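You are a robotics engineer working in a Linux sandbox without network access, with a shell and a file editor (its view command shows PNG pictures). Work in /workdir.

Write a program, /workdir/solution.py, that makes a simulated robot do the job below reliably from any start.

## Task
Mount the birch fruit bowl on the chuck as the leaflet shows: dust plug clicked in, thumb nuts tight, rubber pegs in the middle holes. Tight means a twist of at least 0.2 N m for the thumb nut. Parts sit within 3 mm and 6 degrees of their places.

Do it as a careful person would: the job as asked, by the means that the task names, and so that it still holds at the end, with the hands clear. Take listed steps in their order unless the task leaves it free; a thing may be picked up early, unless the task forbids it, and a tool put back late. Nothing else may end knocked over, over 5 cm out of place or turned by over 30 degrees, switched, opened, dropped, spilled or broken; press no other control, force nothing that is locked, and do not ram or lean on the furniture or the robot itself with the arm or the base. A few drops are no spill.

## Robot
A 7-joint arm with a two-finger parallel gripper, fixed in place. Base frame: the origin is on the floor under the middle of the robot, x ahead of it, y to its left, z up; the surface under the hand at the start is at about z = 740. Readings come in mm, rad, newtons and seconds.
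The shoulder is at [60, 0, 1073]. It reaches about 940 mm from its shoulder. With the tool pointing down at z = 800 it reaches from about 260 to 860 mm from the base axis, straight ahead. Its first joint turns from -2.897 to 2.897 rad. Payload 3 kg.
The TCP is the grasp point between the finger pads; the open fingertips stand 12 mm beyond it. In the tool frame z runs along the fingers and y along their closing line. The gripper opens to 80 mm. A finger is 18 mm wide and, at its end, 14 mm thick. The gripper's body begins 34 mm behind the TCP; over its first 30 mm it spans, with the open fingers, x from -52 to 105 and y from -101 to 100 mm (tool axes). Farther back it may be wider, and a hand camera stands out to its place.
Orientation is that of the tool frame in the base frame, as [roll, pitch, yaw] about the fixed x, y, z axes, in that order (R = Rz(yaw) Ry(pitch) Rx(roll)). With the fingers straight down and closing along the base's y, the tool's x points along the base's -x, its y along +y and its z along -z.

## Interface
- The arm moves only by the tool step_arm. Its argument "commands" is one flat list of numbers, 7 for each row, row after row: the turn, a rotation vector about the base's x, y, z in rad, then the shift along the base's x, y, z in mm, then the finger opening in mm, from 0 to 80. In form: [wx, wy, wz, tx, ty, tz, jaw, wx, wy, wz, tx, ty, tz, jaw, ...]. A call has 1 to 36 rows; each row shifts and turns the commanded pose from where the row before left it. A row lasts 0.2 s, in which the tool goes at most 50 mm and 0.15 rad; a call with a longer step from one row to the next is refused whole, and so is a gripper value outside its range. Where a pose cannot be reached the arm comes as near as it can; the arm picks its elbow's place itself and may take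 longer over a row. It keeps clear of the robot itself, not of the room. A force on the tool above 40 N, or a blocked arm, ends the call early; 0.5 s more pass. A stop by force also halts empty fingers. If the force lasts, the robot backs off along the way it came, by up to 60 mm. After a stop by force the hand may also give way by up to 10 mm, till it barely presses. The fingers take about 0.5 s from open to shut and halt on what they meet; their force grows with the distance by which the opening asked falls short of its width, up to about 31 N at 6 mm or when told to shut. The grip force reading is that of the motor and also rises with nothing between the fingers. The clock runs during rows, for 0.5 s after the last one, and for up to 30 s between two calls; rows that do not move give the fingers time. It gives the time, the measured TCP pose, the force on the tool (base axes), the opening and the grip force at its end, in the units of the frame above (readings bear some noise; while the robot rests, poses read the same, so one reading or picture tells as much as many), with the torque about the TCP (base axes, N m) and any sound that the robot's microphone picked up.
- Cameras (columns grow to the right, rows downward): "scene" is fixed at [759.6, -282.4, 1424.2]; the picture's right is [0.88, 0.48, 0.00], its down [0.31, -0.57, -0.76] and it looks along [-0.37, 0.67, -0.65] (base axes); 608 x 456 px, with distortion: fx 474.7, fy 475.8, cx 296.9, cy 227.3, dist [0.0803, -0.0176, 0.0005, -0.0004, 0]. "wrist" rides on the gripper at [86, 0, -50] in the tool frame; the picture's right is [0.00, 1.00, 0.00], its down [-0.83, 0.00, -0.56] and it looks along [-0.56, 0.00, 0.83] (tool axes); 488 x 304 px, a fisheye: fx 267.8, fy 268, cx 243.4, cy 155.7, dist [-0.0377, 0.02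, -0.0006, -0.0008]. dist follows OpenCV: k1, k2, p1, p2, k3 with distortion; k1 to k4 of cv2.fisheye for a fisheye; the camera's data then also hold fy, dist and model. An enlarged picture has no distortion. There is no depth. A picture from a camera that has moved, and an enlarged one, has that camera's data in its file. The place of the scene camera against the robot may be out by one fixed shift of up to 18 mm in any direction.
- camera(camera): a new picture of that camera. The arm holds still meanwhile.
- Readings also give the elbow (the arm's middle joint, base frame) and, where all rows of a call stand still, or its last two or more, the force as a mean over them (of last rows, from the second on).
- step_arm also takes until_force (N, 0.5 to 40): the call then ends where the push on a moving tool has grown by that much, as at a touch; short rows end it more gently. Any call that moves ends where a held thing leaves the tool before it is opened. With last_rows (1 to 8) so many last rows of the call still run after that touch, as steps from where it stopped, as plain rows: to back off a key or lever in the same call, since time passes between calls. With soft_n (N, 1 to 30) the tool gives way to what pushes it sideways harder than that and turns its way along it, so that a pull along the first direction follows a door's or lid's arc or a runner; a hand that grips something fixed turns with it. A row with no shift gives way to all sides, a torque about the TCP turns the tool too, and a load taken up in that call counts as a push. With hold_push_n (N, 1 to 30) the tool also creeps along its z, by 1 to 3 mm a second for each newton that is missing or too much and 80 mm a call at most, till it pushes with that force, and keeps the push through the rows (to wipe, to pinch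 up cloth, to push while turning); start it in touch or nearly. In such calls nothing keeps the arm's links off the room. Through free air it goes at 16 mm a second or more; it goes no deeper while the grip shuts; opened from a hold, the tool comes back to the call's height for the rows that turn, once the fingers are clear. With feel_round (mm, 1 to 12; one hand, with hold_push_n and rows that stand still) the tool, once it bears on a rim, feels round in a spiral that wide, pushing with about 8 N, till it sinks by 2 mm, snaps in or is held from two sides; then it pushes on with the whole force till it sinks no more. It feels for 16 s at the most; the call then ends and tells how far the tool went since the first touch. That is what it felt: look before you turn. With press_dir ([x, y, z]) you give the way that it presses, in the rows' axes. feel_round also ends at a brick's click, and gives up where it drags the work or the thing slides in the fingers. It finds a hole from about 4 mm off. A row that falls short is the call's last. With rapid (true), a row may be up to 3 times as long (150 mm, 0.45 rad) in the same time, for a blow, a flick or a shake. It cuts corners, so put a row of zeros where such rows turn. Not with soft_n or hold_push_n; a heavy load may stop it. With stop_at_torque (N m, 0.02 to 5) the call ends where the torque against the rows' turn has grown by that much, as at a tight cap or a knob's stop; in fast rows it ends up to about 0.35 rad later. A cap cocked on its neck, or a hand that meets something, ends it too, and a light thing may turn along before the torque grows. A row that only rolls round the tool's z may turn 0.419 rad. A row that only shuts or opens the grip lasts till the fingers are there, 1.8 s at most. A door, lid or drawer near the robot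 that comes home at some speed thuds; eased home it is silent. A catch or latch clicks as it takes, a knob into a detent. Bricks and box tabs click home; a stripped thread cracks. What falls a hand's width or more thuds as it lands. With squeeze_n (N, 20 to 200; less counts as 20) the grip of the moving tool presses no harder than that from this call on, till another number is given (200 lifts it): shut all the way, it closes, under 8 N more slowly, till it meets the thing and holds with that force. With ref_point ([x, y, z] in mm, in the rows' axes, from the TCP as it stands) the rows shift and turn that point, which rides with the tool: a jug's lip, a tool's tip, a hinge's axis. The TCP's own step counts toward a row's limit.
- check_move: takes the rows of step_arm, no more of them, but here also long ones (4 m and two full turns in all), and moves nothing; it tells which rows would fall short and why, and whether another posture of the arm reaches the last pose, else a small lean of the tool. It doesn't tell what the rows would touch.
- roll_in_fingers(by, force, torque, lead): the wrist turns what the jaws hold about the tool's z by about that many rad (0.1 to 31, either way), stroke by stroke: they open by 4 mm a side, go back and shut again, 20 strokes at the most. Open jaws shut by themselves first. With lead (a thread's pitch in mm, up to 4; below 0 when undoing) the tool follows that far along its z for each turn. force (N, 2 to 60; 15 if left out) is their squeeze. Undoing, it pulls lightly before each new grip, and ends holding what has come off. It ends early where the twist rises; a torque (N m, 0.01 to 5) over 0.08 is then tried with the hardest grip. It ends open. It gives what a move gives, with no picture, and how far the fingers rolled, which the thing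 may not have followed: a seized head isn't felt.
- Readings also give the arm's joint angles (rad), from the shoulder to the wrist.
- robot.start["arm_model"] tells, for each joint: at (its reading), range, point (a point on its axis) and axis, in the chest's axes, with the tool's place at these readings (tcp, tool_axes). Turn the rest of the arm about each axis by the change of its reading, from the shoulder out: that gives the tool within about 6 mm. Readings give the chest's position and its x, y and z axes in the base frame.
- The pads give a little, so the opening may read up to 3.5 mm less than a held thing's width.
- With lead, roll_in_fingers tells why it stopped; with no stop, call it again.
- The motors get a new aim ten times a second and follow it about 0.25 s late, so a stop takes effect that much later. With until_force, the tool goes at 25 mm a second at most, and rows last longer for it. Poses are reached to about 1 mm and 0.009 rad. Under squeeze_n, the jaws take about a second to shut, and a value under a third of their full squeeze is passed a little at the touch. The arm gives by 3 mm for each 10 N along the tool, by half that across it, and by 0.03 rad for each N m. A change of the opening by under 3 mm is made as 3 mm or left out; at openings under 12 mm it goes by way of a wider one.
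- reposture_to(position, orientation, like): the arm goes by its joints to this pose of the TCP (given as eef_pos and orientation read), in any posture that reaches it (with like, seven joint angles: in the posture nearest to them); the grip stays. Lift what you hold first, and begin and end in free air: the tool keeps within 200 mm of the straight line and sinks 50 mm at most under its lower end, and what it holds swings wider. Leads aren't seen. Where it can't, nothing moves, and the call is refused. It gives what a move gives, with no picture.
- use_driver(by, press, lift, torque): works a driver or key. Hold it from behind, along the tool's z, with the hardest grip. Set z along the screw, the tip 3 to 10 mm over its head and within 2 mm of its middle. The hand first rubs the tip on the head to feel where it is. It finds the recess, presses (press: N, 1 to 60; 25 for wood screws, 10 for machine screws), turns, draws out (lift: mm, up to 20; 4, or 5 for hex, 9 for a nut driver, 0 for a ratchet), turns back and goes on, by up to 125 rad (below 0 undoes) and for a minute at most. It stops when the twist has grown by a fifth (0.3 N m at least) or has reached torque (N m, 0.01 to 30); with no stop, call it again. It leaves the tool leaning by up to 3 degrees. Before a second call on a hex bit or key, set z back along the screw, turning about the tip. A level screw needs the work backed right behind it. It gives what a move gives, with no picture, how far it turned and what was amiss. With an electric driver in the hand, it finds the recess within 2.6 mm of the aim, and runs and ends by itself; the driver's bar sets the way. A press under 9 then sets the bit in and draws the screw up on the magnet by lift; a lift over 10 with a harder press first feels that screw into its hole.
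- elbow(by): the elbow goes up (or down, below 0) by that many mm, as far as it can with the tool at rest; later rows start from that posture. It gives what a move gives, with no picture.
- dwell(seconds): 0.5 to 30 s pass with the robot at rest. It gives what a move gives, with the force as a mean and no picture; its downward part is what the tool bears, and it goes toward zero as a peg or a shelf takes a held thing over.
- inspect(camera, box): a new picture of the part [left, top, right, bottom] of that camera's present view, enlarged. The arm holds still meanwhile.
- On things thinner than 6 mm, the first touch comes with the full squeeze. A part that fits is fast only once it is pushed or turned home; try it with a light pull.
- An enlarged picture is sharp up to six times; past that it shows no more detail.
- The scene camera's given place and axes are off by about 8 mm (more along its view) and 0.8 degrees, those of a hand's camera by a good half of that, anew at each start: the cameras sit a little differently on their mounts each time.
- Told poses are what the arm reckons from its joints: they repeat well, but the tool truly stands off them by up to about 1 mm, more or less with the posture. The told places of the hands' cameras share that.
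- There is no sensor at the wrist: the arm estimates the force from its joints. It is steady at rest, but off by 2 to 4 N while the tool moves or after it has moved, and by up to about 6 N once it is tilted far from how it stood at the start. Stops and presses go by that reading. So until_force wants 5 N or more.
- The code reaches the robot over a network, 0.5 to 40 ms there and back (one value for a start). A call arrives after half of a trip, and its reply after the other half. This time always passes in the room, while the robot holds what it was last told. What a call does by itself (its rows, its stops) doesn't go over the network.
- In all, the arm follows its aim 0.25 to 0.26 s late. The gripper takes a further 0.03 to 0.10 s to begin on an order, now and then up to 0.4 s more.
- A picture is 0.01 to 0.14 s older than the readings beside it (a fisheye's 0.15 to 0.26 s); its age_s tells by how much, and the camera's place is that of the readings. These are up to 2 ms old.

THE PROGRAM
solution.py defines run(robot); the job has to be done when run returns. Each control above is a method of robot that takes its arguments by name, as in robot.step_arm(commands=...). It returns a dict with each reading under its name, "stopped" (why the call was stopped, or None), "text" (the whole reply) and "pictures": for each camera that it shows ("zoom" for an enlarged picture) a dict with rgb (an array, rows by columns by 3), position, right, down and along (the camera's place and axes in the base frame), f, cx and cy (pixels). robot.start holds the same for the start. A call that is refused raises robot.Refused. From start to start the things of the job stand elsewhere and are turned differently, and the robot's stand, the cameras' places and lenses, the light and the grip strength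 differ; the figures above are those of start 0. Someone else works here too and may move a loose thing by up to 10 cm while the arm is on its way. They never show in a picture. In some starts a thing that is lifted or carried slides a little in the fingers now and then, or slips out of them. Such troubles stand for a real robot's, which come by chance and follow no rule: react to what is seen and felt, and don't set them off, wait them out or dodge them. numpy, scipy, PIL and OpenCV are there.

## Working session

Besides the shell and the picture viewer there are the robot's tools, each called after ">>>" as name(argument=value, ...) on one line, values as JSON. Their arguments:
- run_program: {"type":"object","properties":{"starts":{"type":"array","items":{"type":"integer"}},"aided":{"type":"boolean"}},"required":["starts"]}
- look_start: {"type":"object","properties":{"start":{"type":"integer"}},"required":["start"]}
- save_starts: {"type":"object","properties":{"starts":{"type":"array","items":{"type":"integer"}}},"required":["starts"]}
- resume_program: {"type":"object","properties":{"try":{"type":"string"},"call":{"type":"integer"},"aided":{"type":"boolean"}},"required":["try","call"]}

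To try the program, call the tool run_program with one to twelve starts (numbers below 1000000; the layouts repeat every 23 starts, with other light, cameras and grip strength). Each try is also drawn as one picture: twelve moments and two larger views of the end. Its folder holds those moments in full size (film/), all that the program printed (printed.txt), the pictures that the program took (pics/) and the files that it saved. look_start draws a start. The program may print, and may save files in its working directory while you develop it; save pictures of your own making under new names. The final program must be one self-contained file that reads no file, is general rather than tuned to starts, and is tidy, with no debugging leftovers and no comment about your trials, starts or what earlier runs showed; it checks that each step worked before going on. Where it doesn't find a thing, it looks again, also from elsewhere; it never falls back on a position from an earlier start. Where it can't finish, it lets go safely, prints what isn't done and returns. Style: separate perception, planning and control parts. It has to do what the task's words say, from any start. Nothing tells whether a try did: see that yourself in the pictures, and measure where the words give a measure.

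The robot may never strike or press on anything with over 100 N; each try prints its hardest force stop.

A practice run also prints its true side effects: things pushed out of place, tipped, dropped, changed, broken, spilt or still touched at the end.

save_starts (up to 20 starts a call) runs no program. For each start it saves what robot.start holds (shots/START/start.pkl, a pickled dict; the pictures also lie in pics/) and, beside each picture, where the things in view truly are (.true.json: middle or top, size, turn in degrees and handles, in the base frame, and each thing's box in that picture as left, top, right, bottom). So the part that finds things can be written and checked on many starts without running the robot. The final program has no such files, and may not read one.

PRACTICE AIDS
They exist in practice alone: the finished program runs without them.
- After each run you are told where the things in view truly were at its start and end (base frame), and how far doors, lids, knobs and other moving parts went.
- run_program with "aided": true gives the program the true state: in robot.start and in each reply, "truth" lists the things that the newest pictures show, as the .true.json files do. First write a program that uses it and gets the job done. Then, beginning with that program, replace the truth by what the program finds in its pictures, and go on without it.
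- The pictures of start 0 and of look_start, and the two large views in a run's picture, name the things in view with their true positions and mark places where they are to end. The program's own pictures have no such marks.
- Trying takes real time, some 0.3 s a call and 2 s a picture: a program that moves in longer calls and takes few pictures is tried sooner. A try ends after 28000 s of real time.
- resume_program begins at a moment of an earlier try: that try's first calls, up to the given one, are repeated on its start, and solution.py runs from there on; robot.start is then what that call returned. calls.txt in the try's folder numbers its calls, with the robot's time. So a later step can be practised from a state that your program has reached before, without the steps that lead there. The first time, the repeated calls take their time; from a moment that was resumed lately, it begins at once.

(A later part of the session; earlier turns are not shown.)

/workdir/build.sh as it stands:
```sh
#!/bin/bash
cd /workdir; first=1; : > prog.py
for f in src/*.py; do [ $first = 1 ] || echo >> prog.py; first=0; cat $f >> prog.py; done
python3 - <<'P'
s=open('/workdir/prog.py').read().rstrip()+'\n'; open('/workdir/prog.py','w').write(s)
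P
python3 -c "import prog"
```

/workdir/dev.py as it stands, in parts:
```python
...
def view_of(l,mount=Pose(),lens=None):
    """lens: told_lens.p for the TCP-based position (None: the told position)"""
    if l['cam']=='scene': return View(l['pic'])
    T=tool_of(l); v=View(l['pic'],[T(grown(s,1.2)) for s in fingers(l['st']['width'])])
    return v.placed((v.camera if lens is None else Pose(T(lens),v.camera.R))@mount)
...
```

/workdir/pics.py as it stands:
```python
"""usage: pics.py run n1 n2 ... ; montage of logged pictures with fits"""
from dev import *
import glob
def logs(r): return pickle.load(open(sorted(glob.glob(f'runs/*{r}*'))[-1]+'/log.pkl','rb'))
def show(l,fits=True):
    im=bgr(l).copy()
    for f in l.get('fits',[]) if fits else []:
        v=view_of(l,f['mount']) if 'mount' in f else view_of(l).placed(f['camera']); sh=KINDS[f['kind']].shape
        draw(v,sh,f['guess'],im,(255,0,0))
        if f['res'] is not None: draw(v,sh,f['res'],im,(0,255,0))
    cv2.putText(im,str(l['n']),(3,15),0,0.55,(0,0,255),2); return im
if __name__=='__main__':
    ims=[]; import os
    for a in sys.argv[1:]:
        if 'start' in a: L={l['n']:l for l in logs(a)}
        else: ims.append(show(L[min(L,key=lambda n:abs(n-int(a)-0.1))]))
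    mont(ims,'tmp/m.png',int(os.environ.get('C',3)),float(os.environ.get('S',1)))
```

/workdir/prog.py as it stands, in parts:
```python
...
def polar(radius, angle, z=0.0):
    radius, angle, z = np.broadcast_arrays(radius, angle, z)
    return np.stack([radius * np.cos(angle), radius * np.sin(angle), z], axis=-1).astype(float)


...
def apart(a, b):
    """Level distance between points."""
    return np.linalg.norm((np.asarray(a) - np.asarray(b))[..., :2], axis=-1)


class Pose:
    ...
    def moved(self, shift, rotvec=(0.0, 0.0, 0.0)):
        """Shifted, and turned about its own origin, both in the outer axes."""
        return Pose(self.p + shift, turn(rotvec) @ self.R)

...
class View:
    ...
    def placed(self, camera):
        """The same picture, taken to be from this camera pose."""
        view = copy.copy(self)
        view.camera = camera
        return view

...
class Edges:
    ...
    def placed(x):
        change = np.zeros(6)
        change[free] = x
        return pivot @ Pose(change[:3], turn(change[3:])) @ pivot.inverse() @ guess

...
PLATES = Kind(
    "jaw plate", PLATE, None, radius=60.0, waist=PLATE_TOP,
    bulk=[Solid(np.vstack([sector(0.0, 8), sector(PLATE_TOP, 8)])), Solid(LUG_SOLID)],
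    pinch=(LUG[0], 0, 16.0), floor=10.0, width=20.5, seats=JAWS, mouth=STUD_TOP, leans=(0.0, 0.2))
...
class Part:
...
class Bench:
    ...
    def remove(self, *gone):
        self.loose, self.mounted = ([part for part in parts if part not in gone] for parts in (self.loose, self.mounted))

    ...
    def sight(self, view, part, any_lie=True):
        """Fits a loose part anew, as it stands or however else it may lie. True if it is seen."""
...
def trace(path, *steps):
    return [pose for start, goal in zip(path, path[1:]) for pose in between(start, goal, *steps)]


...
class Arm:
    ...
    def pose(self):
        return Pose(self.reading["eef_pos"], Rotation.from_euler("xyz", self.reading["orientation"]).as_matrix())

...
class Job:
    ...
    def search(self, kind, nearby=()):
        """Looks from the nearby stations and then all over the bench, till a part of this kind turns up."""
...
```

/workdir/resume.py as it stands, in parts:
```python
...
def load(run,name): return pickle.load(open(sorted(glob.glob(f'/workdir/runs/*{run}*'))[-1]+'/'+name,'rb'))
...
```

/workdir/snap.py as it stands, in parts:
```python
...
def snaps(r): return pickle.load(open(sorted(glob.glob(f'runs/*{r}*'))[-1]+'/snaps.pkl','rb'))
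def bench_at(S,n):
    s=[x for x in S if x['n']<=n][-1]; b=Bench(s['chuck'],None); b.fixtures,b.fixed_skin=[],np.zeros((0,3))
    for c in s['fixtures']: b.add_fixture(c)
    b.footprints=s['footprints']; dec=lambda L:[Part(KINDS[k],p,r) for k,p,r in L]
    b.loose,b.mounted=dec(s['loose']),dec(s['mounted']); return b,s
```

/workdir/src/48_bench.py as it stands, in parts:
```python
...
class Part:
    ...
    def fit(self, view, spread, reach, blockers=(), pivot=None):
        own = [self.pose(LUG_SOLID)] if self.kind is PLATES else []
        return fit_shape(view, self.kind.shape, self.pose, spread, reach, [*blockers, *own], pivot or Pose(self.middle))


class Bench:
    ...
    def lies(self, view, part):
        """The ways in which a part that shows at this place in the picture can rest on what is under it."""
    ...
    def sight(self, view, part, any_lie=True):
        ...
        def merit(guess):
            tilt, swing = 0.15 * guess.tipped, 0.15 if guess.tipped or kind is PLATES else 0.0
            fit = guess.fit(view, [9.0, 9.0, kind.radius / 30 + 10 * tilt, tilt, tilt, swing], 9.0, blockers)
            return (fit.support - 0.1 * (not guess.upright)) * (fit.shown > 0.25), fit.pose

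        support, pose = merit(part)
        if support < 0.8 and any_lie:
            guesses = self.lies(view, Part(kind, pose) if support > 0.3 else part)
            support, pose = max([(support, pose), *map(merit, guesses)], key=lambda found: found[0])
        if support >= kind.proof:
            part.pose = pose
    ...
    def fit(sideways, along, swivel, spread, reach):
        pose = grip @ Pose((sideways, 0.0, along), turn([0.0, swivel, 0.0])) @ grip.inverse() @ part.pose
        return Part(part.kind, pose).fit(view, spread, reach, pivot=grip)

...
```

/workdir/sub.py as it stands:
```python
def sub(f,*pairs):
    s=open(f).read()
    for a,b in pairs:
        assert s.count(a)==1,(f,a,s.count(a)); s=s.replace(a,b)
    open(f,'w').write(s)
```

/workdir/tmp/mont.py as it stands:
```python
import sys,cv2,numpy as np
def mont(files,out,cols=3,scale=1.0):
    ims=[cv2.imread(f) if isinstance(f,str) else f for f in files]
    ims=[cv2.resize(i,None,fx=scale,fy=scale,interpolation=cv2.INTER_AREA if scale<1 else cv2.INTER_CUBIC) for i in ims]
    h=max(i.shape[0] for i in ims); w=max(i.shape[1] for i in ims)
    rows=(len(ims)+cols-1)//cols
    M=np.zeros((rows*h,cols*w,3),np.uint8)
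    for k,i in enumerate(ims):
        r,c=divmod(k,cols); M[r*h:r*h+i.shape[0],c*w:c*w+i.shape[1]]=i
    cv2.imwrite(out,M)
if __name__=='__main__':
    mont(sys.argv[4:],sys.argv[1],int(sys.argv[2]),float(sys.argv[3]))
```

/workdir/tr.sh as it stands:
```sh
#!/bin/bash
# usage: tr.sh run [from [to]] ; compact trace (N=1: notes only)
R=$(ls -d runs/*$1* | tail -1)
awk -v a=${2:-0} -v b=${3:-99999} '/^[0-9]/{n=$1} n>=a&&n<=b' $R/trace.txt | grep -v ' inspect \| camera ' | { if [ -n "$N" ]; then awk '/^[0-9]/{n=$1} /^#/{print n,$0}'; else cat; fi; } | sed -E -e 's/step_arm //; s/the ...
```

```bash
cd /workdir; grep -n 'jaw plate True' runs/046_start149/trace.txt | head -8; python3 pics.py 046_start149 170 260 267; W=150 ./tr.sh 046_start149 166 170; W=150 ./tr.sh 046_start149 255 266 | grep -v False; cat src/30_view.py | sed -n '/^class Shape/,$p'
```

```text
43:# SIGHT jaw plate True [169.49 424.8  753.44] 0.0 0.99/1.00x1
45:# SIGHT jaw plate True [ 47.5  648.59 753.4 ] 0.0 0.97/0.99x1
101:# SIGHT jaw plate True [311.01 635.81 751.03] 0.0 0.82/0.65x1
167:# SIGHT jaw plate True [198.13 853.46 752.24] 0.0 0.88/0.91x1
241:# SIGHT jaw plate True [170.02 425.19 756.06] 0.0 0.98/0.96x1
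264:# SIGHT jaw plate True [314.55 627.53 739.1 ] 0.0 0.59/0.98x14
270:# SIGHT jaw plate True [ 49.07 648.42 755.84] 0.0 0.99/0.96x1
294:# SIGHT jaw plate True [199.02 851.47 755.37] 0.0 0.99/0.91x1
166 5r d=[0.4,-0.3,55.0] j=31 -> t 238.4 [353.8,516.6,898.9] F [0.1,-0.4,-0.9] w 30.7 0.0 
# CHUCK 1.00/0.41x1 [0. 0.21 0.16] 0
# PLACED jaw plate 0.97/0.96x3 [ 0.32 -0.47 0.79] lean 8 top 0.45
# NEXT jaw plate [311. 636. 751.] 0.0 
168 check_move 17r every row is in reach
169 25r d=[-42.8,119.2,-86.9] j=36 -> t 251.0 [309.5,636.4,811.9] F [0.8,0.8,-0.8] w 36.9 0.1 
# SIGHT jaw plate True [314.55 627.53 739.1 ] 0.0 0.59/0.98x14
# PRINT Trouble: a jaw plate can't be taken as it lies.
# NEXT jaw plate [ 48. 649. 753.] 0.0 
259 check_move 4r every row is in reach
260 12r d=[-234.9,120.7,0.3] j=31 -> t 455.8 [239.5,641.7,1056.3] F [-0.6,-1.9,-0.6] w 30.7 0.1 
# SIGHT jaw plate True [313.64 631.35 754.57] 0.0 0.94/1.00x1
# NEXT jaw plate [314. 631. 755.] 0.0 
# PRINT Trouble: there is no free way that the arm can follow.
# NEXT jaw plate [314. 631. 755.] 0.0 aside
263 check_move 18r every row is in reach
264 31r d=[64.4,4.8,-241.1] j=36 -> t 480.8 [304.3,645.6,815.1] F [-0.6,-2.3,-0.9] w 36.9 0.0 
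265 elbow {'by': 150} -> t 481.6 [304.8,645.5,815.5] F [-0.5,-2.2,-0.7] w 36.9 0.1 ['out of reach,approached as far as the arm can: row 1']
266 1r d=[0.0,0.0,0.0] j=36 -> t 482.3 [304.8,645.5,815.4] F [-0.5,-2.2,-0.6] w 36.9 0.1 
class Shape:
    """What a part looks like: a union of convex solids, and level rims.

    The part stands out from its surroundings in the colour mix `signal`. Of
    the solids' outline only the stretch between the heights `span` is used.
    Each rim is a closed loop of points, anticlockwise from the side on which
    it shows, with a sign: +1 if the signal is higher inside it, -1 if it is
    lower. An edge of the opposite sign, as shiny metal can show, counts with
    the weight `shine`.
    """

    def __init__(self, signal, solids=(), rims=(), span=(-np.inf, np.inf), spacing=1.0, shine=0.0):
        self.signal, self.solids, self.rims = signal, solids, rims
        self.span, self.spacing, self.shine = span, spacing, shine

    def outline(self, view, pose):
        """Points of the part's visible edges, and the picture direction in which the signal falls."""
        points, normals = [np.zeros((0, 3))], [np.zeros((0, 2))]
        hulls, eye = view.hulls(map(pose, self.solids)), pose.inverse()(view.camera.p)
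        for index, solid in enumerate(self.solids):
            order = cv2.convexHull(view.project(pose(solid)).astype(np.float32), returnPoints=False)
            loop, normal = self._along(view, pose, solid[order.ravel()])
            keep = (loop[:, 2] >= self.span[0]) & (loop[:, 2] <= self.span[1])
            keep &= ~covered(view.project(pose(loop)) + normal, hulls[:index] + hulls[index + 1:])
            points.append(loop[keep])
            normals.append(normal[keep])
        for rim, sign in self.rims:
            if unit(np.cross(rim, np.roll(rim, -1, axis=0)).sum(axis=0)) @ unit(eye - rim[0]) > 0.2:
                loop, normal = self._along(view, pose, rim)
                points.append(loop)
                normals.append(sign * normal)
        return np.concatenate(points), np.concatenate(normals)

    def _along(self, view, pose, corners):
        """Evenly spaced points of a closed loop, with outward normals in the picture."""
        ring = np.vstack([corners, corners[:1]])
        length = np.r_[0.0, np.cumsum(np.linalg.norm(np.diff(ring, axis=0), axis=1))]
        marks = np.arange(self.spacing / 2, length[-1], self.spacing)

        def at(distance):
            return np.column_stack([np.interp(distance % length[-1], length, axis) for axis in ring.T])

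        tangent = unit(view.project(pose(at(marks + 0.3))) - view.project(pose(at(marks - 0.3))))
        area = cv2.contourArea(view.project(pose(corners)).astype(np.float32), True)
        return at(marks), np.sign(area) * np.column_stack([tangent[:, 1], -tangent[:, 0]])


def covered(pixels, hulls):
    """Which pixels lie inside any of the convex polygons."""
    hidden = np.zeros(len(pixels), bool)
    for hull in hulls:
        corners = hull.reshape(-1, 2)
        sides = np.roll(corners, -1, axis=0) - corners
        offset = pixels[:, None] - corners
        cross = sides[:, 0] * offset[..., 1] - sides[:, 1] * offset[..., 0]
        hidden |= np.all(cross >= 0, axis=1) | np.all(cross <= 0, axis=1)
    return hidden


class Edges:
    """Where the edges of a shape are found in one view, searched for `reach` mm about a pose."""

    def __init__(self, view, shape, pose, reach, blockers=()):
        points, normals = shape.outline(view, pose)
        pixels = view.project(pose(points))
        usable = view.sees(pixels, 4.0) & ~covered(pixels, view.hulls([*view.blockers, *blockers]))
        self.view, self.shown = view, float(usable.sum()) / max(len(usable), 1)
        self.expected = int(usable.sum())
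        points, normals, pixels = points[usable], normals[usable], pixels[usable]
        scale = view.mm_per_pixel(pose(points))
        found, offset = np.zeros(len(points), bool), np.zeros(len(points))
        if len(points):
            found, offset = self._steepest(shape, pixels, normals, max(reach / np.median(scale), 2.0))
        self.points, self.normals, self.scale = points[found], normals[found], scale[found]
        self.pixels = (pixels + offset[:, None] * normals)[found]

    def _steepest(self, shape, pixels, normals, reach):
        image = self.view.signal(shape.signal)
        steps = np.arange(-np.ceil(reach) - 1.5, np.ceil(reach) + 1.6, 0.5)
        along = np.column_stack([-normals[:, 1], normals[:, 0]])
        line = pixels[:, None] + steps[None, :, None] * normals[:, None]
        profile = np.mean([self.view.sample(image, line + side * along[:, None]) for side in (-1, 0, 1)], axis=0)
        fall = profile[:, :-2] - profile[:, 2:]
        fall = np.maximum(fall, -shape.shine * fall)
        peak = (fall[:, 1:-1] >= fall[:, :-2]) & (fall[:, 1:-1] > fall[:, 2:])
        merit = np.where(peak, fall[:, 1:-1], 0.0) * (1 - 0.4 * (steps[2:-2] / steps[-1]) ** 2)
        best, rows = merit.argmax(axis=1), np.arange(len(pixels))
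        left, top, right = (fall[rows, best + k] for k in range(3))
        nudge = 0.25 * (left - right) / np.minimum(left - 2 * top + right, -1e-6)
        return merit[rows, best] > FAINTEST_EDGE, steps[best + 2] + np.clip(nudge, -0.25, 0.25)

    def misfit(self, pose, view=None):
        """Distance in mm between each edge found and the shape's edge at this pose."""
        pixels = (view or self.view).project(pose(self.points))
        return np.sum((pixels - self.pixels) * self.normals, axis=1) * self.scale

    def support(self, pose):
        """The share of the edges in view that lie where this pose has them."""
        close = np.abs(self.misfit(pose)) < np.maximum(0.35, 0.9 * self.scale)
        return float(close.sum()) / max(self.expected, 12)


def robust_solve(misfit, spread, tolerance, start=None):
    """Gauss-Newton that discounts outliers; `spread` is each parameter's likely size."""
    spread = np.asarray(spread, float)
    x = np.zeros(len(spread)) if start is None else np.array(start, float)
    for _ in range(6):
        residual = misfit(x)
        slopes = np.column_stack([(misfit(x + 1e-3 * step) - residual) * 1e3 for step in np.diag(spread)])
        weight = 1 / (tolerance ** 2 + residual ** 2) * tolerance ** 2 / (tolerance ** 2 + residual ** 2) / 4
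        normal = slopes.T @ (slopes * weight[:, None]) + np.eye(len(x))
        change = -np.linalg.solve(normal, slopes.T @ (weight * residual) + x / spread)
        x += change * spread
        if np.abs(slopes @ change).max(initial=0.0) < 0.01:
            break
    return x


Fit = collections.namedtuple("Fit", "pose support shown")


def fit_shape(view, shape, guess, spread, reach, blockers=(), pivot=None):
    """Refines a pose. `spread` gives the likely shift along and turn about the x, y and z of `pivot`, or of the guess."""
    spread, pivot = np.asarray(spread, float), pivot or guess
    free = np.flatnonzero(spread)

    def placed(x):
        change = np.zeros(6)
        change[free] = x
        return pivot @ Pose(change[:3], turn(change[3:])) @ pivot.inverse() @ guess

    x = np.zeros(len(free))
    for width in [*np.geomspace(max(reach, 0.8), 0.8, 2 + int(reach > 1.5) + int(reach > 4) * 2), 0.6]:
        edges = Edges(view, shape, placed(x), width, blockers)
        if len(edges.points) < 8:
            return Fit(guess, 0.0, edges.shown)
        tolerance = max(0.4 * width, 0.5 * np.median(edges.scale))
        x = robust_solve(lambda x: edges.misfit(placed(x)), spread[free], tolerance, x)
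    return Fit(placed(x), edges.support(placed(x)), edges.shown)
```

View /workdir/tmp/m.png

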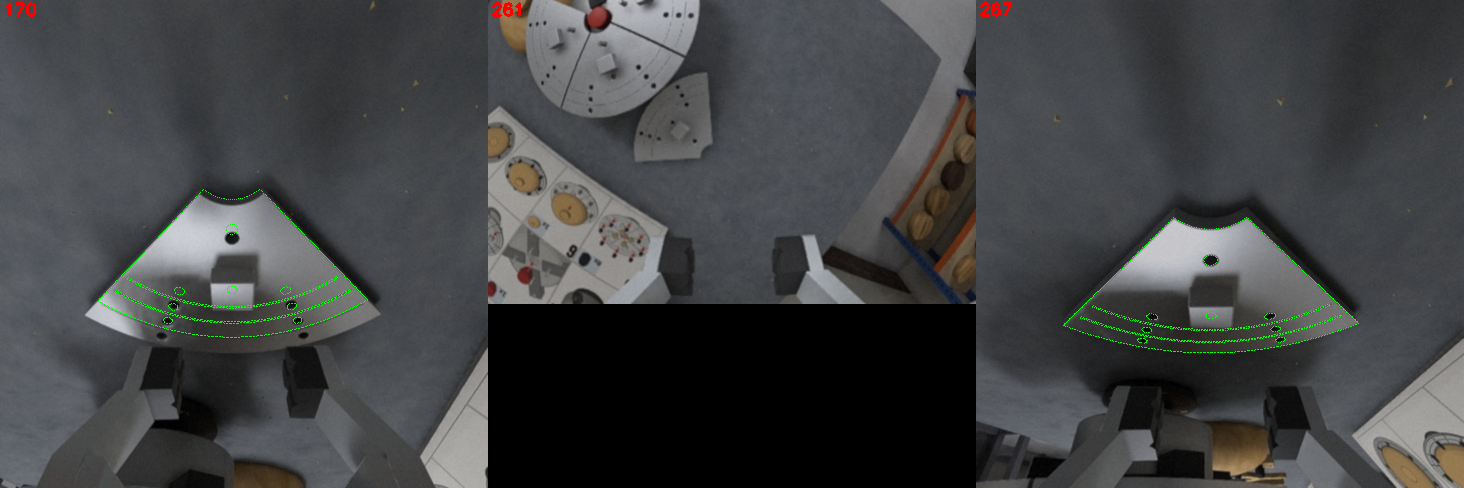

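```bash
cd /workdir; cat snap.py; cat > t_alias.py <<'E'
from dev import *
from snap import bench_at
import glob,sys,time
rng=np.random.default_rng(0); res=[]; t0=time.time()
for r in sorted(glob.glob('runs/046_*')):
    S=pickle.load(open(r+'/snaps.pkl','rb')); k=0
    for l in pickle.load(open(r+'/log.pkl','rb')):
        for f in l.get('fits',[]):
            if f['kind']==1 and f['what']=='sight' and f['ok'] and l['n']>S[0]['n'] and abs(f['res'].p[2]-740)<3 and k<4:
                k+=1; b,_=bench_at(S,l['n']); true=Part(PLATES,f['res']); v=view_of(l).placed(f['camera'])
                b.remove(*[p for p in b.loose if p.kind is PLATES and apart(p.spot,true.spot)<30])
                for _ in range(3):
                    d=polar(rng.uniform(4,float(sys.argv[1])),rng.uniform(0,7),rng.uniform(-5,1)); p=Part(PLATES,true.pose.moved(d)); ok=b.sight(v,p)
                    res.append((ok,np.linalg.norm(p.spot-true.spot)))
res=np.array(res); print(len(res),'good',((res[:,0]>0)&(res[:,1]<2)).sum(),'wrong',((res[:,0]>0)&(res[:,1]>=2)).sum(),'unseen',(res[:,0]==0).sum(),res[(res[:,0]>0)&(res[:,1]>=2),1].round(),round(time.time()-t0))
E
python3 t_alias.py 12 & python3 t_alias.py 25; wait
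```

```text
from pics import *
def snaps(r): return pickle.load(open(sorted(glob.glob(f'runs/*{r}*'))[-1]+'/snaps.pkl','rb'))
def bench_at(S,n):
    s=[x for x in S if x['n']<=n][-1]; b=Bench(s['chuck'],None); b.fixtures,b.fixed_skin=[],np.zeros((0,3))
    for c in s['fixtures']: b.add_fixture(c)
    b.footprints=s['footprints']; dec=lambda L:[Part(KINDS[k],p,r) for k,p,r in L]
    b.loose,b.mounted=dec(s['loose']),dec(s['mounted']); return b,s
144 good 129 wrong 2 unseen 13 [25.  2.] 88
144 good 81 wrong 9 unseen 54 [25. 25. 11.  6.  3. 11.  5.  5. 16.] 207
```

```bash
cd /workdir; cat src/45_find.py | sed -n '1,150p'
```

```text
# ============================================================================
# Perception: finding things
# ============================================================================

WORK_RADIUS = 1000.0        # about the shoulder
BENCH_RADIUS = 620.0        # about the chuck


class PlanView:
    """A picture redrawn as if seen from straight above, true for things at one height."""

    def __init__(self, view, height, scale, blockers=(), about=SHOULDER, radius=WORK_RADIUS):
        def shows(points):
            steep = unit(view.camera.p - points)[..., 2] > 0.4
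            return view.sees(view.project(points)) & steep & (apart(points, about) < radius)

        coarse = lattice(np.arange(-radius, radius, 20.0)) + [about[0], about[1], height]
        shown = coarse[shows(coarse)] if shows(coarse).any() else coarse[0, :1]
        self.origin, self.scale = shown.min(axis=0) - [20.0, 20.0, 0.0], scale
        points = self.origin + lattice(*(np.arange(0.0, span + 40.0, scale) for span in np.ptp(shown, axis=0)[:2]))
        pixels = view.project(points)
        self.valid = shows(points) & (view.sample(view.unblocked(blockers), pixels) > 0.99)
        self.rgb = view.sample(view.rgb, pixels)

    def tint(self, hues, least_saturation):
        """Where the colour is warm; a hue of 0 is red and of 1 yellow."""
        red, green, blue = np.moveaxis(self.rgb, -1, 0)
        hue = (green - blue) / np.maximum(red - blue, 1.0)
        return 1.0 * ((red - blue > least_saturation * red + 5) & (hue > hues[0]) & (hue < hues[1]))

    def black(self):
        shade = self.shade()
        return (shade < np.nan_to_num(self.mean_over(shade, np.ones((41, 41)))) - 0.45) * (1 - self.tint((-1, 2), 0.4))

    def shade(self):
        return np.log(self.rgb.mean(axis=-1) + 12)

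    def mean_over(self, image, stencil):
        """The image's mean under the stencil, wherever at least a third of that is in view; else NaN."""
        stencil = np.float32(stencil) / stencil.sum()
        total, share = (cv2.filter2D(np.float32(layer), -1, stencil, borderType=cv2.BORDER_CONSTANT)
                        for layer in (image * self.valid, self.valid))
        return np.where(share > 0.33, total / np.maximum(share, 0.33), np.nan)

    def contrast(self, image, inside, outside):
        return np.nan_to_num(self.mean_over(image, inside) - self.mean_over(image, outside))

    def stencil_points(self, radius):
        count = np.ceil(radius / self.scale)
        return lattice(np.arange(-count, count + 1) * self.scale)

    def peaks(self, scores, least, spacing, count):
        """The highest peaks in a stack of score maps, each as (place, index of its map)."""
        best, which = np.max(scores, axis=0), np.argmax(scores, axis=0)
        found = []
        while len(found) < count and best.max() > least:
            row, column = np.unravel_index(best.argmax(), best.shape)
            found.append((self.origin + [column * self.scale, row * self.scale, 0.0], which[row, column]))
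            cv2.circle(best, (int(column), int(row)), int(spacing / self.scale), 0.0, -1)
        return found


def find_chuck(view, height, **region):
    """Fits of the chuck at the places that show a dark cross of its size, the best first."""
    plan = PlanView(view, height, 3.0, **region)
    grid, shade = plan.stencil_points(100.0), plan.shade()
    yaws, scores = np.radians(np.arange(0, 90, 5)), []
    for yaw in yaws:
        arms = []
        for angle in QUARTERS:
            along, across, _ = np.moveaxis(grid @ turn(UP * (yaw + angle)), -1, 0)
            span = (along > 28) & (along < 86)
            arms.append(plan.contrast(shade, span & (abs(abs(across) - 20) < 7), span & (abs(across) < 11)))
        scores.append(np.clip(arms, -0.3, 0.6).mean(axis=0) + np.clip(np.min(arms, axis=0), -0.3, 0.3))
    fits = [fit_shape(view, CHUCK, Pose.level(place, yaws[index]), [8, 8, 8, 0, 0, 0.1], 6.0)
            for place, index in plan.peaks(scores, 0.15, 40.0, 5)]
    return sorted((fit for fit in fits if fit.shown > 0.6), key=lambda fit: -fit.support)


def calibrate(views, chuck):
    """The hand camera's error of mounting and the chuck's pose that best explain views from several sides."""
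    edges = []
    for view in views:
        for fit in find_chuck(view, chuck.p[2], about=chuck.p, radius=150.0)[:1]:
            guess = Pose.level(fit.pose.p, chuck.yaw + wrap(fit.pose.yaw - chuck.yaw, np.pi / 2))
            fit = fit_shape(view, CHUCK, guess, [5, 5, 5, 0.015, 0.015, 0.02], 2.0)
            if fit.support > 0.6:
                edges.append(Edges(view, CHUCK, fit.pose, 0.8))
    if len(edges) < 5:
        return None

    def unpack(x):
        return Pose(x[:3], turn(x[3:6])), chuck.moved(x[6:9], UP * x[9])

    def misfit(x):
        mount, pose = unpack(x)
        return np.concatenate([found.misfit(pose, found.view.placed(found.view.camera @ mount)) for found in edges])

    x = None
    for tolerance in (15.0, 3.0, 0.8):
        x = robust_solve(misfit, [5, 5, 5, 0.015, 0.015, 0.015, 20, 20, 20, 0.1], tolerance, x)
    return unpack(x) if np.median(np.abs(misfit(x))) < 0.8 else None


def plate_guesses(view, kind, height, blockers, **region):
    """Poses at which the picture shows a light sector of a plate's size."""
    plan = PlanView(view, height + kind.waist, 3.0, blockers, **region)
    grid, shade = plan.stencil_points(108.0), plan.shade()
    yaws, scores = np.radians(np.arange(0, 360, 10)), []
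    for yaw in yaws:
        x, y, _ = np.moveaxis(grid @ turn(UP * yaw) + LUG, -1, 0)
        depths = np.array([(x - y) / np.sqrt(2) - 1, (x + y) / np.sqrt(2) - 1, PLATE_RADIUS - np.hypot(x, y)])
        sides = []
        for side in range(3):
            beside = (np.delete(depths, side, axis=0).min(axis=0) > 8) & (np.hypot(x, y) > 25)
            sides.append(plan.contrast(shade, beside & (abs(depths[side] - 7) < 5), beside & (abs(depths[side] + 7) < 5)))
        scores.append(np.tanh(np.array(sides) / 0.3).mean(axis=0))
    return [Pose.level(place, yaws[index]) @ Pose(-kind.middle)
            for place, index in plan.peaks(scores, 0.25, 40.0, 6)]


def round_guesses(view, kind, height, blockers, **region):
    """Poses at which the picture shows a patch of the kind's colour and size."""
    plan = PlanView(view, height + kind.waist, max(1.5, kind.radius / 25), blockers, **region)
    distance = np.linalg.norm(plan.stencil_points(1.8 * kind.radius), axis=-1) / kind.radius
    score = plan.contrast(kind.colour(plan), distance < 0.9, (distance > 1.2) & (distance < 1.8))
    return [Pose(place - UP * kind.waist) for place, _ in plan.peaks([score], 0.35, 2 * kind.radius, len(kind.seats) + 4)]


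def triangulate(first, second):
    """The points in space of the features that two undistorted pictures share."""
    sift, rays, descriptors = cv2.SIFT_create(), [], []
    for view in (first, second):
        grey = np.uint8(view.rgb.mean(axis=-1))
        keys, described = sift.detectAndCompute(grey, np.uint8(view.unblocked()))
        if len(keys) < 2:
            return np.zeros((0, 3))
        flat = (np.array([key.pt for key in keys]) - view.centre) / view.focal
        rays.append(unit(np.column_stack([flat, np.ones(len(flat))])) @ view.camera.R.T)
        descriptors.append(described)
    points = []
    for best, rival in cv2.BFMatcher().knnMatch(*descriptors, k=2):
        lines = np.column_stack([rays[0][best.queryIdx], -rays[1][best.trainIdx]])
        baseline = second.camera.p - first.camera.p
        depths = np.linalg.lstsq(lines, baseline, rcond=None)[0]
        if best.distance < 0.85 * rival.distance and np.linalg.norm(lines @ depths - baseline) < 4.0:
            points.append(first.camera.p + depths[0] * lines[:, 0])
    return np.reshape(points, (-1, 3))
```

```bash
cd /workdir; python3 - <<'E'
from sub import sub
sub('src/48_bench.py',
('''            return (fit.support - 0.1 * (not guess.upright)) * (fit.shown > 0.25), fit.pose

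        support, pose = merit(part)
        if support < 0.8 and any_lie:
            guesses = self.lies(view, Part(kind, pose) if support > 0.3 else part)
            support, pose = max([(support, pose), *map(merit, guesses)], key=lambda found: found[0])
''','''            likely = fit.shown > 0.25 and Part(kind, fit.pose).bottom > self.table - 10.0
            return (fit.support - 0.1 * (not guess.upright)) * likely, fit.pose

        support, pose = merit(part)
        if support < 0.8 and any_lie:
            shifts = polar(kind.radius / 4, np.arange(6) * np.pi / 3)
            guesses = [*(Part(kind, part.pose.moved(shift)) for shift in shifts),
                       *self.lies(view, Part(kind, pose) if support > 0.3 else part)]
            support, pose = max([(support, pose), *map(merit, guesses)], key=lambda found: found[0])
'''))
E
./build.sh; python3 t_alias.py 12 & python3 t_alias.py 25; wait; grep -h 'SIGHT.*True' runs/046_*/trace.txt | sed -E 's/.*SIGHT (\w+ \w+) True \[ *[-0-9.]+ +[-0-9.]+ +([0-9.]+).*/\1 \2/' | awk '{k=$1" "$2; if(!(k in m)||$3<m[k])m[k]=$3; if($3>M[k])M[k]=$3} END{for(k in m)print k,m[k],M[k]}'; grep -h 'SIGHT jaw plate True' runs/046_*/trace.txt | sed -E 's/.*True \[ *[-0-9.]+ +[-0-9.]+ +([0-9.]+).*/\1/' | sort -n | head -8 | xargs
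```

```text
144 good 144 wrong 0 unseen 0 [] 125
144 good 133 wrong 1 unseen 10 [25.] 287
jaw plate 739.1 848.41
dust plug 757.63 760.75
thumb nut 751.48 760.66
fruit bowl 795.82 800.29
rubber peg 761.8 764.44
739.1 751.03 751.52 752.24 752.46 752.53 752.57 752.78
```

```bash
cd /workdir; for r in runs/046_* runs/040_* runs/032_*; do python3 - $r <<'E'
import sys,re
T=[l for l in open(sys.argv[1]+'/trace.txt') if l[0].isdigit()]
g=[float(m[2]) for l in T if (m:=re.search(r' w (\S+) (\S+) q',l)) and 23.5<float(m[1])<25.5 and 'j=0' in l]
st=''.join('S' if 'stopped' in l else '-' for l in T if 'stop_at_torque' in l)
tz=[float(re.search(r'T \[.*?, .*?, (.*?)\]',l)[1]) for l in T if 'stop_at_torque' in l and 'stopped' in l]
import numpy as np
if g: print(sys.argv[1][5:],'grip %.1f'%np.median(g),st, 'Tz %.2f'%np.mean(tz) if tz else '')
E
done
```

```text
046_start138 grip 33.7 SSSSSSSS Tz -0.04
046_start139 grip 32.8 SSSSSSSS Tz -0.00
046_start140 grip 24.8 SSSSSSSS Tz 0.03
046_start141 grip 23.8 SSSSSSSS Tz 0.24
046_start142 grip 26.8 SSSSSSSS Tz 0.11
046_start143 grip 24.9 SSSSSSSS Tz 0.22
046_start144 grip 25.8 SSSSSSSS Tz 0.15
046_start145 grip 43.9 SSSSSSSS Tz -0.06
046_start146 grip 29.8 SSSSSSSS Tz 0.13
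046_start147 grip 32.7 SSSSSSSS Tz 0.00
046_start148 grip 29.7 SSSSSSSS Tz 0.08
046_start149 grip 29.8 SSSSSSSS Tz 0.03
040_start100 grip 37.7 SSSSSSSS Tz -0.04
040_start102 grip 32.7 SSSSSSSS Tz 0.08
040_start103 grip 28.8 SSSSSSSS Tz 0.13
040_start115 grip 40.6 SSSSSS Tz -0.18
040_start122 grip 26.7 SSSSSSSS Tz 0.05
040_start96 grip 39.6 SSSSSSSS Tz -0.29
040_start98 grip 40.7 SSSSSSSS Tz -0.08
032_start70 grip 27.8 SSSSSSSS Tz 0.18
032_start71 grip 29.8 SSSSSSSS Tz -0.06
032_start72 grip 43.0  
032_start73 grip 30.3  
032_start74 grip 30.8 SSSSSSSS Tz 0.02
032_start75 grip 43.7 SSSSSSSS Tz 0.00
032_start76 grip 34.8 SSSSSSSS Tz 0.06
032_start77 grip 28.8 SSSSS-SSSS Tz 0.06
032_start78 grip 27.8 SSSSSSSS Tz -0.06
032_start80 grip 42.7 SSSSSSSS Tz -0.10
```

```bash
cd /workdir; cat src/10_base.py; sed -n '1,/^class Shape/p' src/30_view.py; sed -n '150,$p' src/45_find.py; awk 'length>125{print FILENAME": "FNR": "length}' src/*.py
```

```text
# ============================================================================
# Geometry
# ============================================================================

UP = np.array([0.0, 0.0, 1.0])
FINGERS_DOWN = np.diag([-1.0, 1.0, -1.0])
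QUARTERS = np.arange(4) * np.pi / 2
SHOULDER = np.array([60.0, 0.0, 1073.0])


def wrap(angle, period=2 * np.pi):
    return (angle + period / 2) % period - period / 2


def unit(vector):
    return vector / np.maximum(np.linalg.norm(vector, axis=-1, keepdims=True), 1e-9)


def turn(rotvec):
    return Rotation.from_rotvec(rotvec).as_matrix()


def polar(radius, angle, z=0.0):
    radius, angle, z = np.broadcast_arrays(radius, angle, z)
    return np.stack([radius * np.cos(angle), radius * np.sin(angle), z], axis=-1).astype(float)


def lattice(xs, ys=None):
    """A level grid of points, indexed by row (y) and column (x)."""
    return np.stack(np.broadcast_arrays(xs[None], (xs if ys is None else ys)[:, None], 0.0), axis=-1)


def bearing(vector):
    return float(np.arctan2(vector[1], vector[0]))


def angle_about(axis, start, end):
    return np.arctan2(np.sum(np.cross(start, end) * axis, axis=-1), np.sum(start * end, axis=-1))


def apart(a, b):
    """Level distance between points."""
    return np.linalg.norm((np.asarray(a) - np.asarray(b))[..., :2], axis=-1)


class Pose:
    """A rigid placement: position p in mm and rotation matrix R."""

    def __init__(self, p=(0.0, 0.0, 0.0), R=np.eye(3)):
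        self.p, self.R = np.array(p, float), np.array(R, float)

    @classmethod
    def level(cls, p, yaw=0.0):
        return cls(p, turn(UP * yaw))

    @classmethod
    def tool(cls, p, heading, pitch=0.0):
        """Fingers down, the camera looking along heading; pitch tips its view downward."""
        return cls(p, turn(UP * heading) @ turn([0.0, pitch, 0.0]) @ FINGERS_DOWN)

    def __matmul__(self, other):
        return Pose(self.p + self.R @ other.p, self.R @ other.R)

    def __call__(self, points):
        return np.asarray(points, float) @ self.R.T + self.p

    def inverse(self):
        return Pose(-self.R.T @ self.p, self.R.T)

    def moved(self, shift, rotvec=(0.0, 0.0, 0.0)):
        """Shifted, and turned about its own origin, both in the outer axes."""
        return Pose(self.p + shift, turn(rotvec) @ self.R)

    def raised(self, height):
        return Pose(self.p + UP * height, self.R)

    def turn_to(self, other):
        return Rotation.from_matrix(other.R @ self.R.T).as_rotvec()

    @property
    def yaw(self):
        return bearing(self.R[:, 0])

    @property
    def heading(self):
        return wrap(bearing(self.R[:, 1]) - np.pi / 2)

    @property
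    def lean(self):
        return float(np.arccos(np.clip(self.R[2, 2], -1.0, 1.0)))


def ring(radius, z, centre=(0.0, 0.0), count=48):
    return polar(radius, np.arange(count) * 2 * np.pi / count, z) + [centre[0], centre[1], 0.0]


def lathe(*profile, count=48):
    return np.concatenate([ring(radius, z, count=count) for radius, z in profile])


def box(xs, ys, zs):
    return np.array(list(itertools.product(xs, ys, zs)), float)


def grown(points, margin):
    """Corners whose hull holds the points with a margin (one value, or one for each axis)."""
    return (np.reshape(points, (-1, 1, 3)) + box(*[(-1, 1)] * 3) * margin).reshape(-1, 3)


class Solid:
    """The convex hull of some points."""

    def __init__(self, points):
        hull = ConvexHull(points)
        self.corners, self.faces = hull.points[hull.vertices], hull.points[hull.simplices]
        self.planes = np.unique(hull.equations.round(3), axis=0)

    def distance(self, points):
        """How far the points are outside, at least; below 0 inside."""
        return (points @ self.planes[:, :3].T + self.planes[:, 3]).max(axis=-1)

    def skin(self, spacing=4.0):
        """Points all over the surface."""
        points = []
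        for face in self.faces:
            count = int(np.linalg.norm(np.ptp(face, axis=0)) / spacing) + 1
            i, j = np.triu_indices(count + 1)
            points.append(np.column_stack([i, j - i, count - j]) / count @ face)
        points = np.concatenate(points)
        return points[np.unique((points / spacing).round(), axis=0, return_index=True)[1]]


def drum(radius, bottom, top, centre=(0.0, 0.0)):
    return Solid(lathe((radius, bottom), (radius, top), count=16) + [centre[0], centre[1], 0.0])

# ============================================================================
# Perception: pictures and outline fitting
# ============================================================================

FAINTEST_EDGE = 2.5


class View:
    """A picture, the place and lens of its camera, and the solids known to stand in its way."""

    def __init__(self, picture, blockers=()):
        self.blockers = list(blockers)
        self.rgb = np.asarray(picture["rgb"], np.float32)
        axes = np.column_stack([picture["right"], picture["down"], picture["along"]])
        self.camera = Pose(picture["position"], Rotation.from_matrix(axes).as_matrix())
        self.focal = np.array([picture["f"], picture.get("fy", picture["f"])], float)
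        self.centre = np.array([picture["cx"], picture["cy"]], float)
        self.model = picture.get("model")
        self.dist = np.array(picture.get("dist", ()), float)
        self.signals = {}

    def placed(self, camera):
        """The same picture, taken to be from this camera pose."""
        view = copy.copy(self)
        view.camera = camera
        return view

    def _fisheye_gain(self, angle):
        return np.polyval([*self.dist[::-1], 1.0], angle ** 2)

    def project(self, points):
        local = (np.asarray(points, float) - self.camera.p) @ self.camera.R
        if self.model == "fisheye":
            angle = np.arctan2(np.linalg.norm(local[..., :2], axis=-1, keepdims=True), local[..., 2:])
            angle = np.minimum(angle, 1.6)
            flat = unit(local[..., :2]) * angle * self._fisheye_gain(angle)
        else:
            flat = local[..., :2] / np.maximum(local[..., 2:], 1e-3)
            if self.model is not None:
                k1, k2, p1, p2, k3 = self.dist
                x, y = flat[..., 0], flat[..., 1]
                r2 = np.minimum(x * x + y * y, 1.2)
                gain = 1 + r2 * (k1 + r2 * (k2 + r2 * k3))
                flat = np.stack([x * gain + 2 * p1 * x * y + p2 * (r2 + 2 * x * x),
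                                 y * gain + 2 * p2 * x * y + p1 * (r2 + 2 * y * y)], axis=-1)
        return np.clip(flat * self.focal + self.centre, -1e5, 1e5)

    def hulls(self, solids):
        """The outlines in the picture of convex solids, as far as they lie in front of the camera."""
        outlines = []
        for solid in solids:
            depth = ((solid - self.camera.p) @ self.camera.R[:, 2] - 25.0)[:, None]
            front = depth[:, 0] > 0
            share = (depth[front] / (depth[front] - depth[~front].T))[..., None]
            cuts = solid[front, None] * (1 - share) + solid[~front] * share
            if front.any():
                outlines.append(cv2.convexHull(np.float32(self.project(np.vstack([solid[front], *cuts])))))
        return outlines

    def unblocked(self, blockers=()):
        """An image that is 1 where no known solid stands in the way."""
        free = np.ones(self.rgb.shape[:2], np.float32)
        for hull in self.hulls([*self.blockers, *blockers]):
            cv2.fillConvexPoly(free, hull.astype(np.int32), 0.0)
        return free

    def sees(self, pixels, margin=2.0):
        size = np.array(self.rgb.shape[1::-1])
        return np.all((pixels >= margin) & (pixels <= size - 1 - margin), axis=-1)

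    def mm_per_pixel(self, points):
        offset = np.asarray(points, float) - self.camera.p
        if self.model == "fisheye":
            return np.linalg.norm(offset, axis=-1) / self.focal[0]
        return np.maximum(offset @ self.camera.R[:, 2], 1.0) / self.focal[0]

    def signal(self, weights):
        """A slightly smoothed mix of the colour channels."""
        if weights not in self.signals:
            self.signals[weights] = cv2.GaussianBlur(self.rgb @ np.float32(weights), (0, 0), 0.8)
        return self.signals[weights]

    def sample(self, image, pixels):
        pixels = np.asarray(pixels, np.float32)
        grid = pixels if pixels.ndim == 3 else pixels[None]
        values = cv2.remap(image, grid[..., 0], grid[..., 1], cv2.INTER_LINEAR,
                           borderMode=cv2.BORDER_REPLICATE)
        return values if pixels.ndim == 3 else values[0]


class Shape:

def find_leaflet(views, table):
    """The corners of the printed board that leans behind the chuck, or None."""
    points = np.vstack([triangulate(*pair) for pair in itertools.combinations(views, 2)])
    points = points[(points[:, 2] > table + 15) & (apart(points, SHOULDER) < 1300)]
    if len(points) < 20:
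        return None
    trios = points[np.random.default_rng(0).integers(len(points), size=(600, 3))]
    normals = unit(np.cross(trios[:, 1] - trios[:, 0], trios[:, 2] - trios[:, 0]))
    on_plane = np.abs(np.einsum("tk,tpk->tp", normals, points - trios[:, :1])) < 4.0
    on_plane[(np.abs(normals[:, 2]) > 0.85) | (np.linalg.norm(normals, axis=1) < 0.5)] = False
    points = points[on_plane[on_plane.sum(axis=1).argmax()]]
    if len(points) < 20:
        return None
    middle = points.mean(axis=0)
    normal = np.linalg.svd(points - middle, full_matrices=False)[2][2]
    across = unit(np.cross(UP, normal))
    slope = np.cross(normal, across)
    sides = np.percentile((points - middle) @ across, [1, 99]) + [-LEAFLET_BORDER, LEAFLET_BORDER]
    foot = (table - middle[2]) / slope[2]
    return middle + box(sides, (foot, foot + LEAFLET_HEIGHT), (0.0,))[:, :2] @ [across, slope]

src/40_parts.py: 39: 132
src/48_bench.py: 174: 130
src/50_plan.py: 69: 131
src/50_plan.py: 122: 126
src/50_plan.py: 152: 126
src/50_plan.py: 154: 128
src/50_plan.py: 193: 126
src/50_plan.py: 250: 129
src/50_plan.py: 280: 130
src/50_plan.py: 343: 130
src/65_scout.py: 60: 129
```

```bash
cd /workdir; awk 'length>120{print FILENAME":"FNR": "$0}' src/*.py; python3 - <<'E'
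import ast,collections,re
src=open('prog.py').read(); t=ast.parse(src)
names=collections.Counter(re.findall(r'\w+',src))
for n in ast.walk(t):
    if isinstance(n,(ast.FunctionDef,ast.ClassDef)) and names[n.name]<2: print('unused',n.name)
    if isinstance(n,ast.Name) and isinstance(n.ctx,ast.Store) and names[n.id]<2: print('unused var',n.id)
    if isinstance(n,ast.arg) and names[n.arg]<2: print('unused arg',n.arg)
for f in ast.walk(t):
    if isinstance(f,ast.FunctionDef):
        loads={x.id for x in ast.walk(f) if isinstance(x,ast.Name) and isinstance(x.ctx,ast.Load)}
        st={x.id for x in ast.walk(f) if isinstance(x,ast.Name) and isinstance(x.ctx,ast.Store)}|{a.arg for a in f.args.args}
        u=st-loads-{'_','self','cls'}
        if u: print(f.name,u)
E
```

```text
src/30_view.py:213:     """Refines a pose. `spread` gives the likely shift along and turn about the x, y and z of `pivot`, or of the guess."""
src/40_parts.py:39: BOWL = Shape(YELLOW, [lathe((94.0, 0), (94.4, 5), (94.1, 10), (92.3, 17), (88.4, 25), (82.3, 33), (72.7, 40), (53.4, 46), count=96),
src/45_find.py:116:             sides.append(plan.contrast(shade, beside & (abs(depths[side] - 7) < 5), beside & (abs(depths[side] + 7) < 5)))
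src/45_find.py:127:     return [Pose(place - UP * kind.waist) for place, _ in plan.peaks([score], 0.35, 2 * kind.radius, len(kind.seats) + 4)]
src/48_bench.py:69:             self.add_fixture(Pose.level([*centre, self.table], np.radians(angle))(box((-x, x), (-y, y), (0, RACK_HEIGHT))))
src/48_bench.py:75:         self.loose, self.mounted = ([part for part in parts if part not in gone] for parts in (self.loose, self.mounted))
src/48_bench.py:84:         return [np.maximum(corners, [-np.inf, -np.inf, height]) for corners in solids if corners[:, 2].max() > height + 3]
src/48_bench.py:124:         levels = ((self.table + kind.stands_on, BENCH_RADIUS), (self.chuck.p[2] + PLATE_TOP, PLATE_RADIUS + kind.radius))
src/48_bench.py:126:                 for pose in find(view, kind, height, self.blockers(height + kind.waist), about=self.chuck.p, radius=radius)]
src/48_bench.py:174:         plates = sorted((plate for plate in self.mounted if plate.kind is PLATES), key=lambda plate: apart(plate.spot, part.spot))
src/48_bench.py:183:         """How a part that has been left on the chuck stands against it, perhaps high or tilted; None if it isn't seen."""
src/50_plan.py:69:     count = int(max(1, np.ceil(np.linalg.norm(goal.p - start.p) / step), np.ceil((abs(swing) + np.linalg.norm(tip)) / angle_step)))
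src/50_plan.py:122:     shifts = [np.zeros(3), *(polar(distance, angle) for distance in (25, 50, 80, 120) for angle in np.arange(12) * np.pi / 6)]
src/50_plan.py:152:         return [(hand_on(part, heading + skew, pitch), hand_on(part, heading, pitch).inverse() @ part.pose, 120.0 * abs(skew))
src/50_plan.py:154:     hands = [(hand_on(part, part.tipped * bearing(part.pose.R[:, 2]) + step * np.pi / 12, pitch), part.tipped and step % 12 > 0)
src/50_plan.py:186:     """The cost of letting a part go at its lean: for its fall to rest, and for the moves that it then takes to right it."""
src/50_plan.py:193:     """The same for free places on the table. What stays lying is left with its head away from the arm, handy for righting."""
src/50_plan.py:201:                 astray = abs(wrap(heading + bearing(left.pose.R[:, 2]) - bearing(spot - SHOULDER))) * (left.pose.lean > 0.4)
src/50_plan.py:250:         options = [(cost + PITCH_COST * abs(pitch) + awkwardness(room, taking, hand) + np.linalg.norm(tool.turn_to(hand)) ** 0.5,
src/50_plan.py:280:             and apart(other.spot, bench.chuck.p) < PLATE_RADIUS + 130 and cost(future(other), other) >= cost(bench, other) + 20.0]
src/50_plan.py:284:     """What to set aside to get at a part: itself if it can be taken, else a neighbour or a plate that has no nut yet."""
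src/50_plan.py:288:     bare = [plate for plate in bench.mounted if plate.kind is PLATES and all(apart(nut, plate.spot) > 40 for nut in nuts)]
src/50_plan.py:333:     poses = [aimed_at(lens, point, heading, height / np.cos(0.59 - pitch), pitch) for pitch in (0.3, 0.45, 0.15, 0.0, -0.15)]
src/50_plan.py:343:         return min(reach([pose])) > 0 and room.passable(hand_solids(80.0), [pose], 15.0) and room.gap([line_of_sight], Pose()) > 0
src/65_scout.py:60:     board = [look_from(arm, Pose.tool(about_shoulder(distance - 60, ahead + side, chuck.p[2] + 220), ahead - side, -0.3), behind)
src/65_scout.py:73:     bench = Bench(chuck, find_leaflet([view.placed(view.camera @ arm.mount) for view in board], chuck.p[2] - JAW_HEIGHT))
src/70_job.py:127:             _, landing = plan_landing(Room(self.bench), self.load.kind, table_landings(self.bench, self.load)(self.held))
unused __matmul__
unused __call__
unused __post_init__
screw_down {'part'}
```

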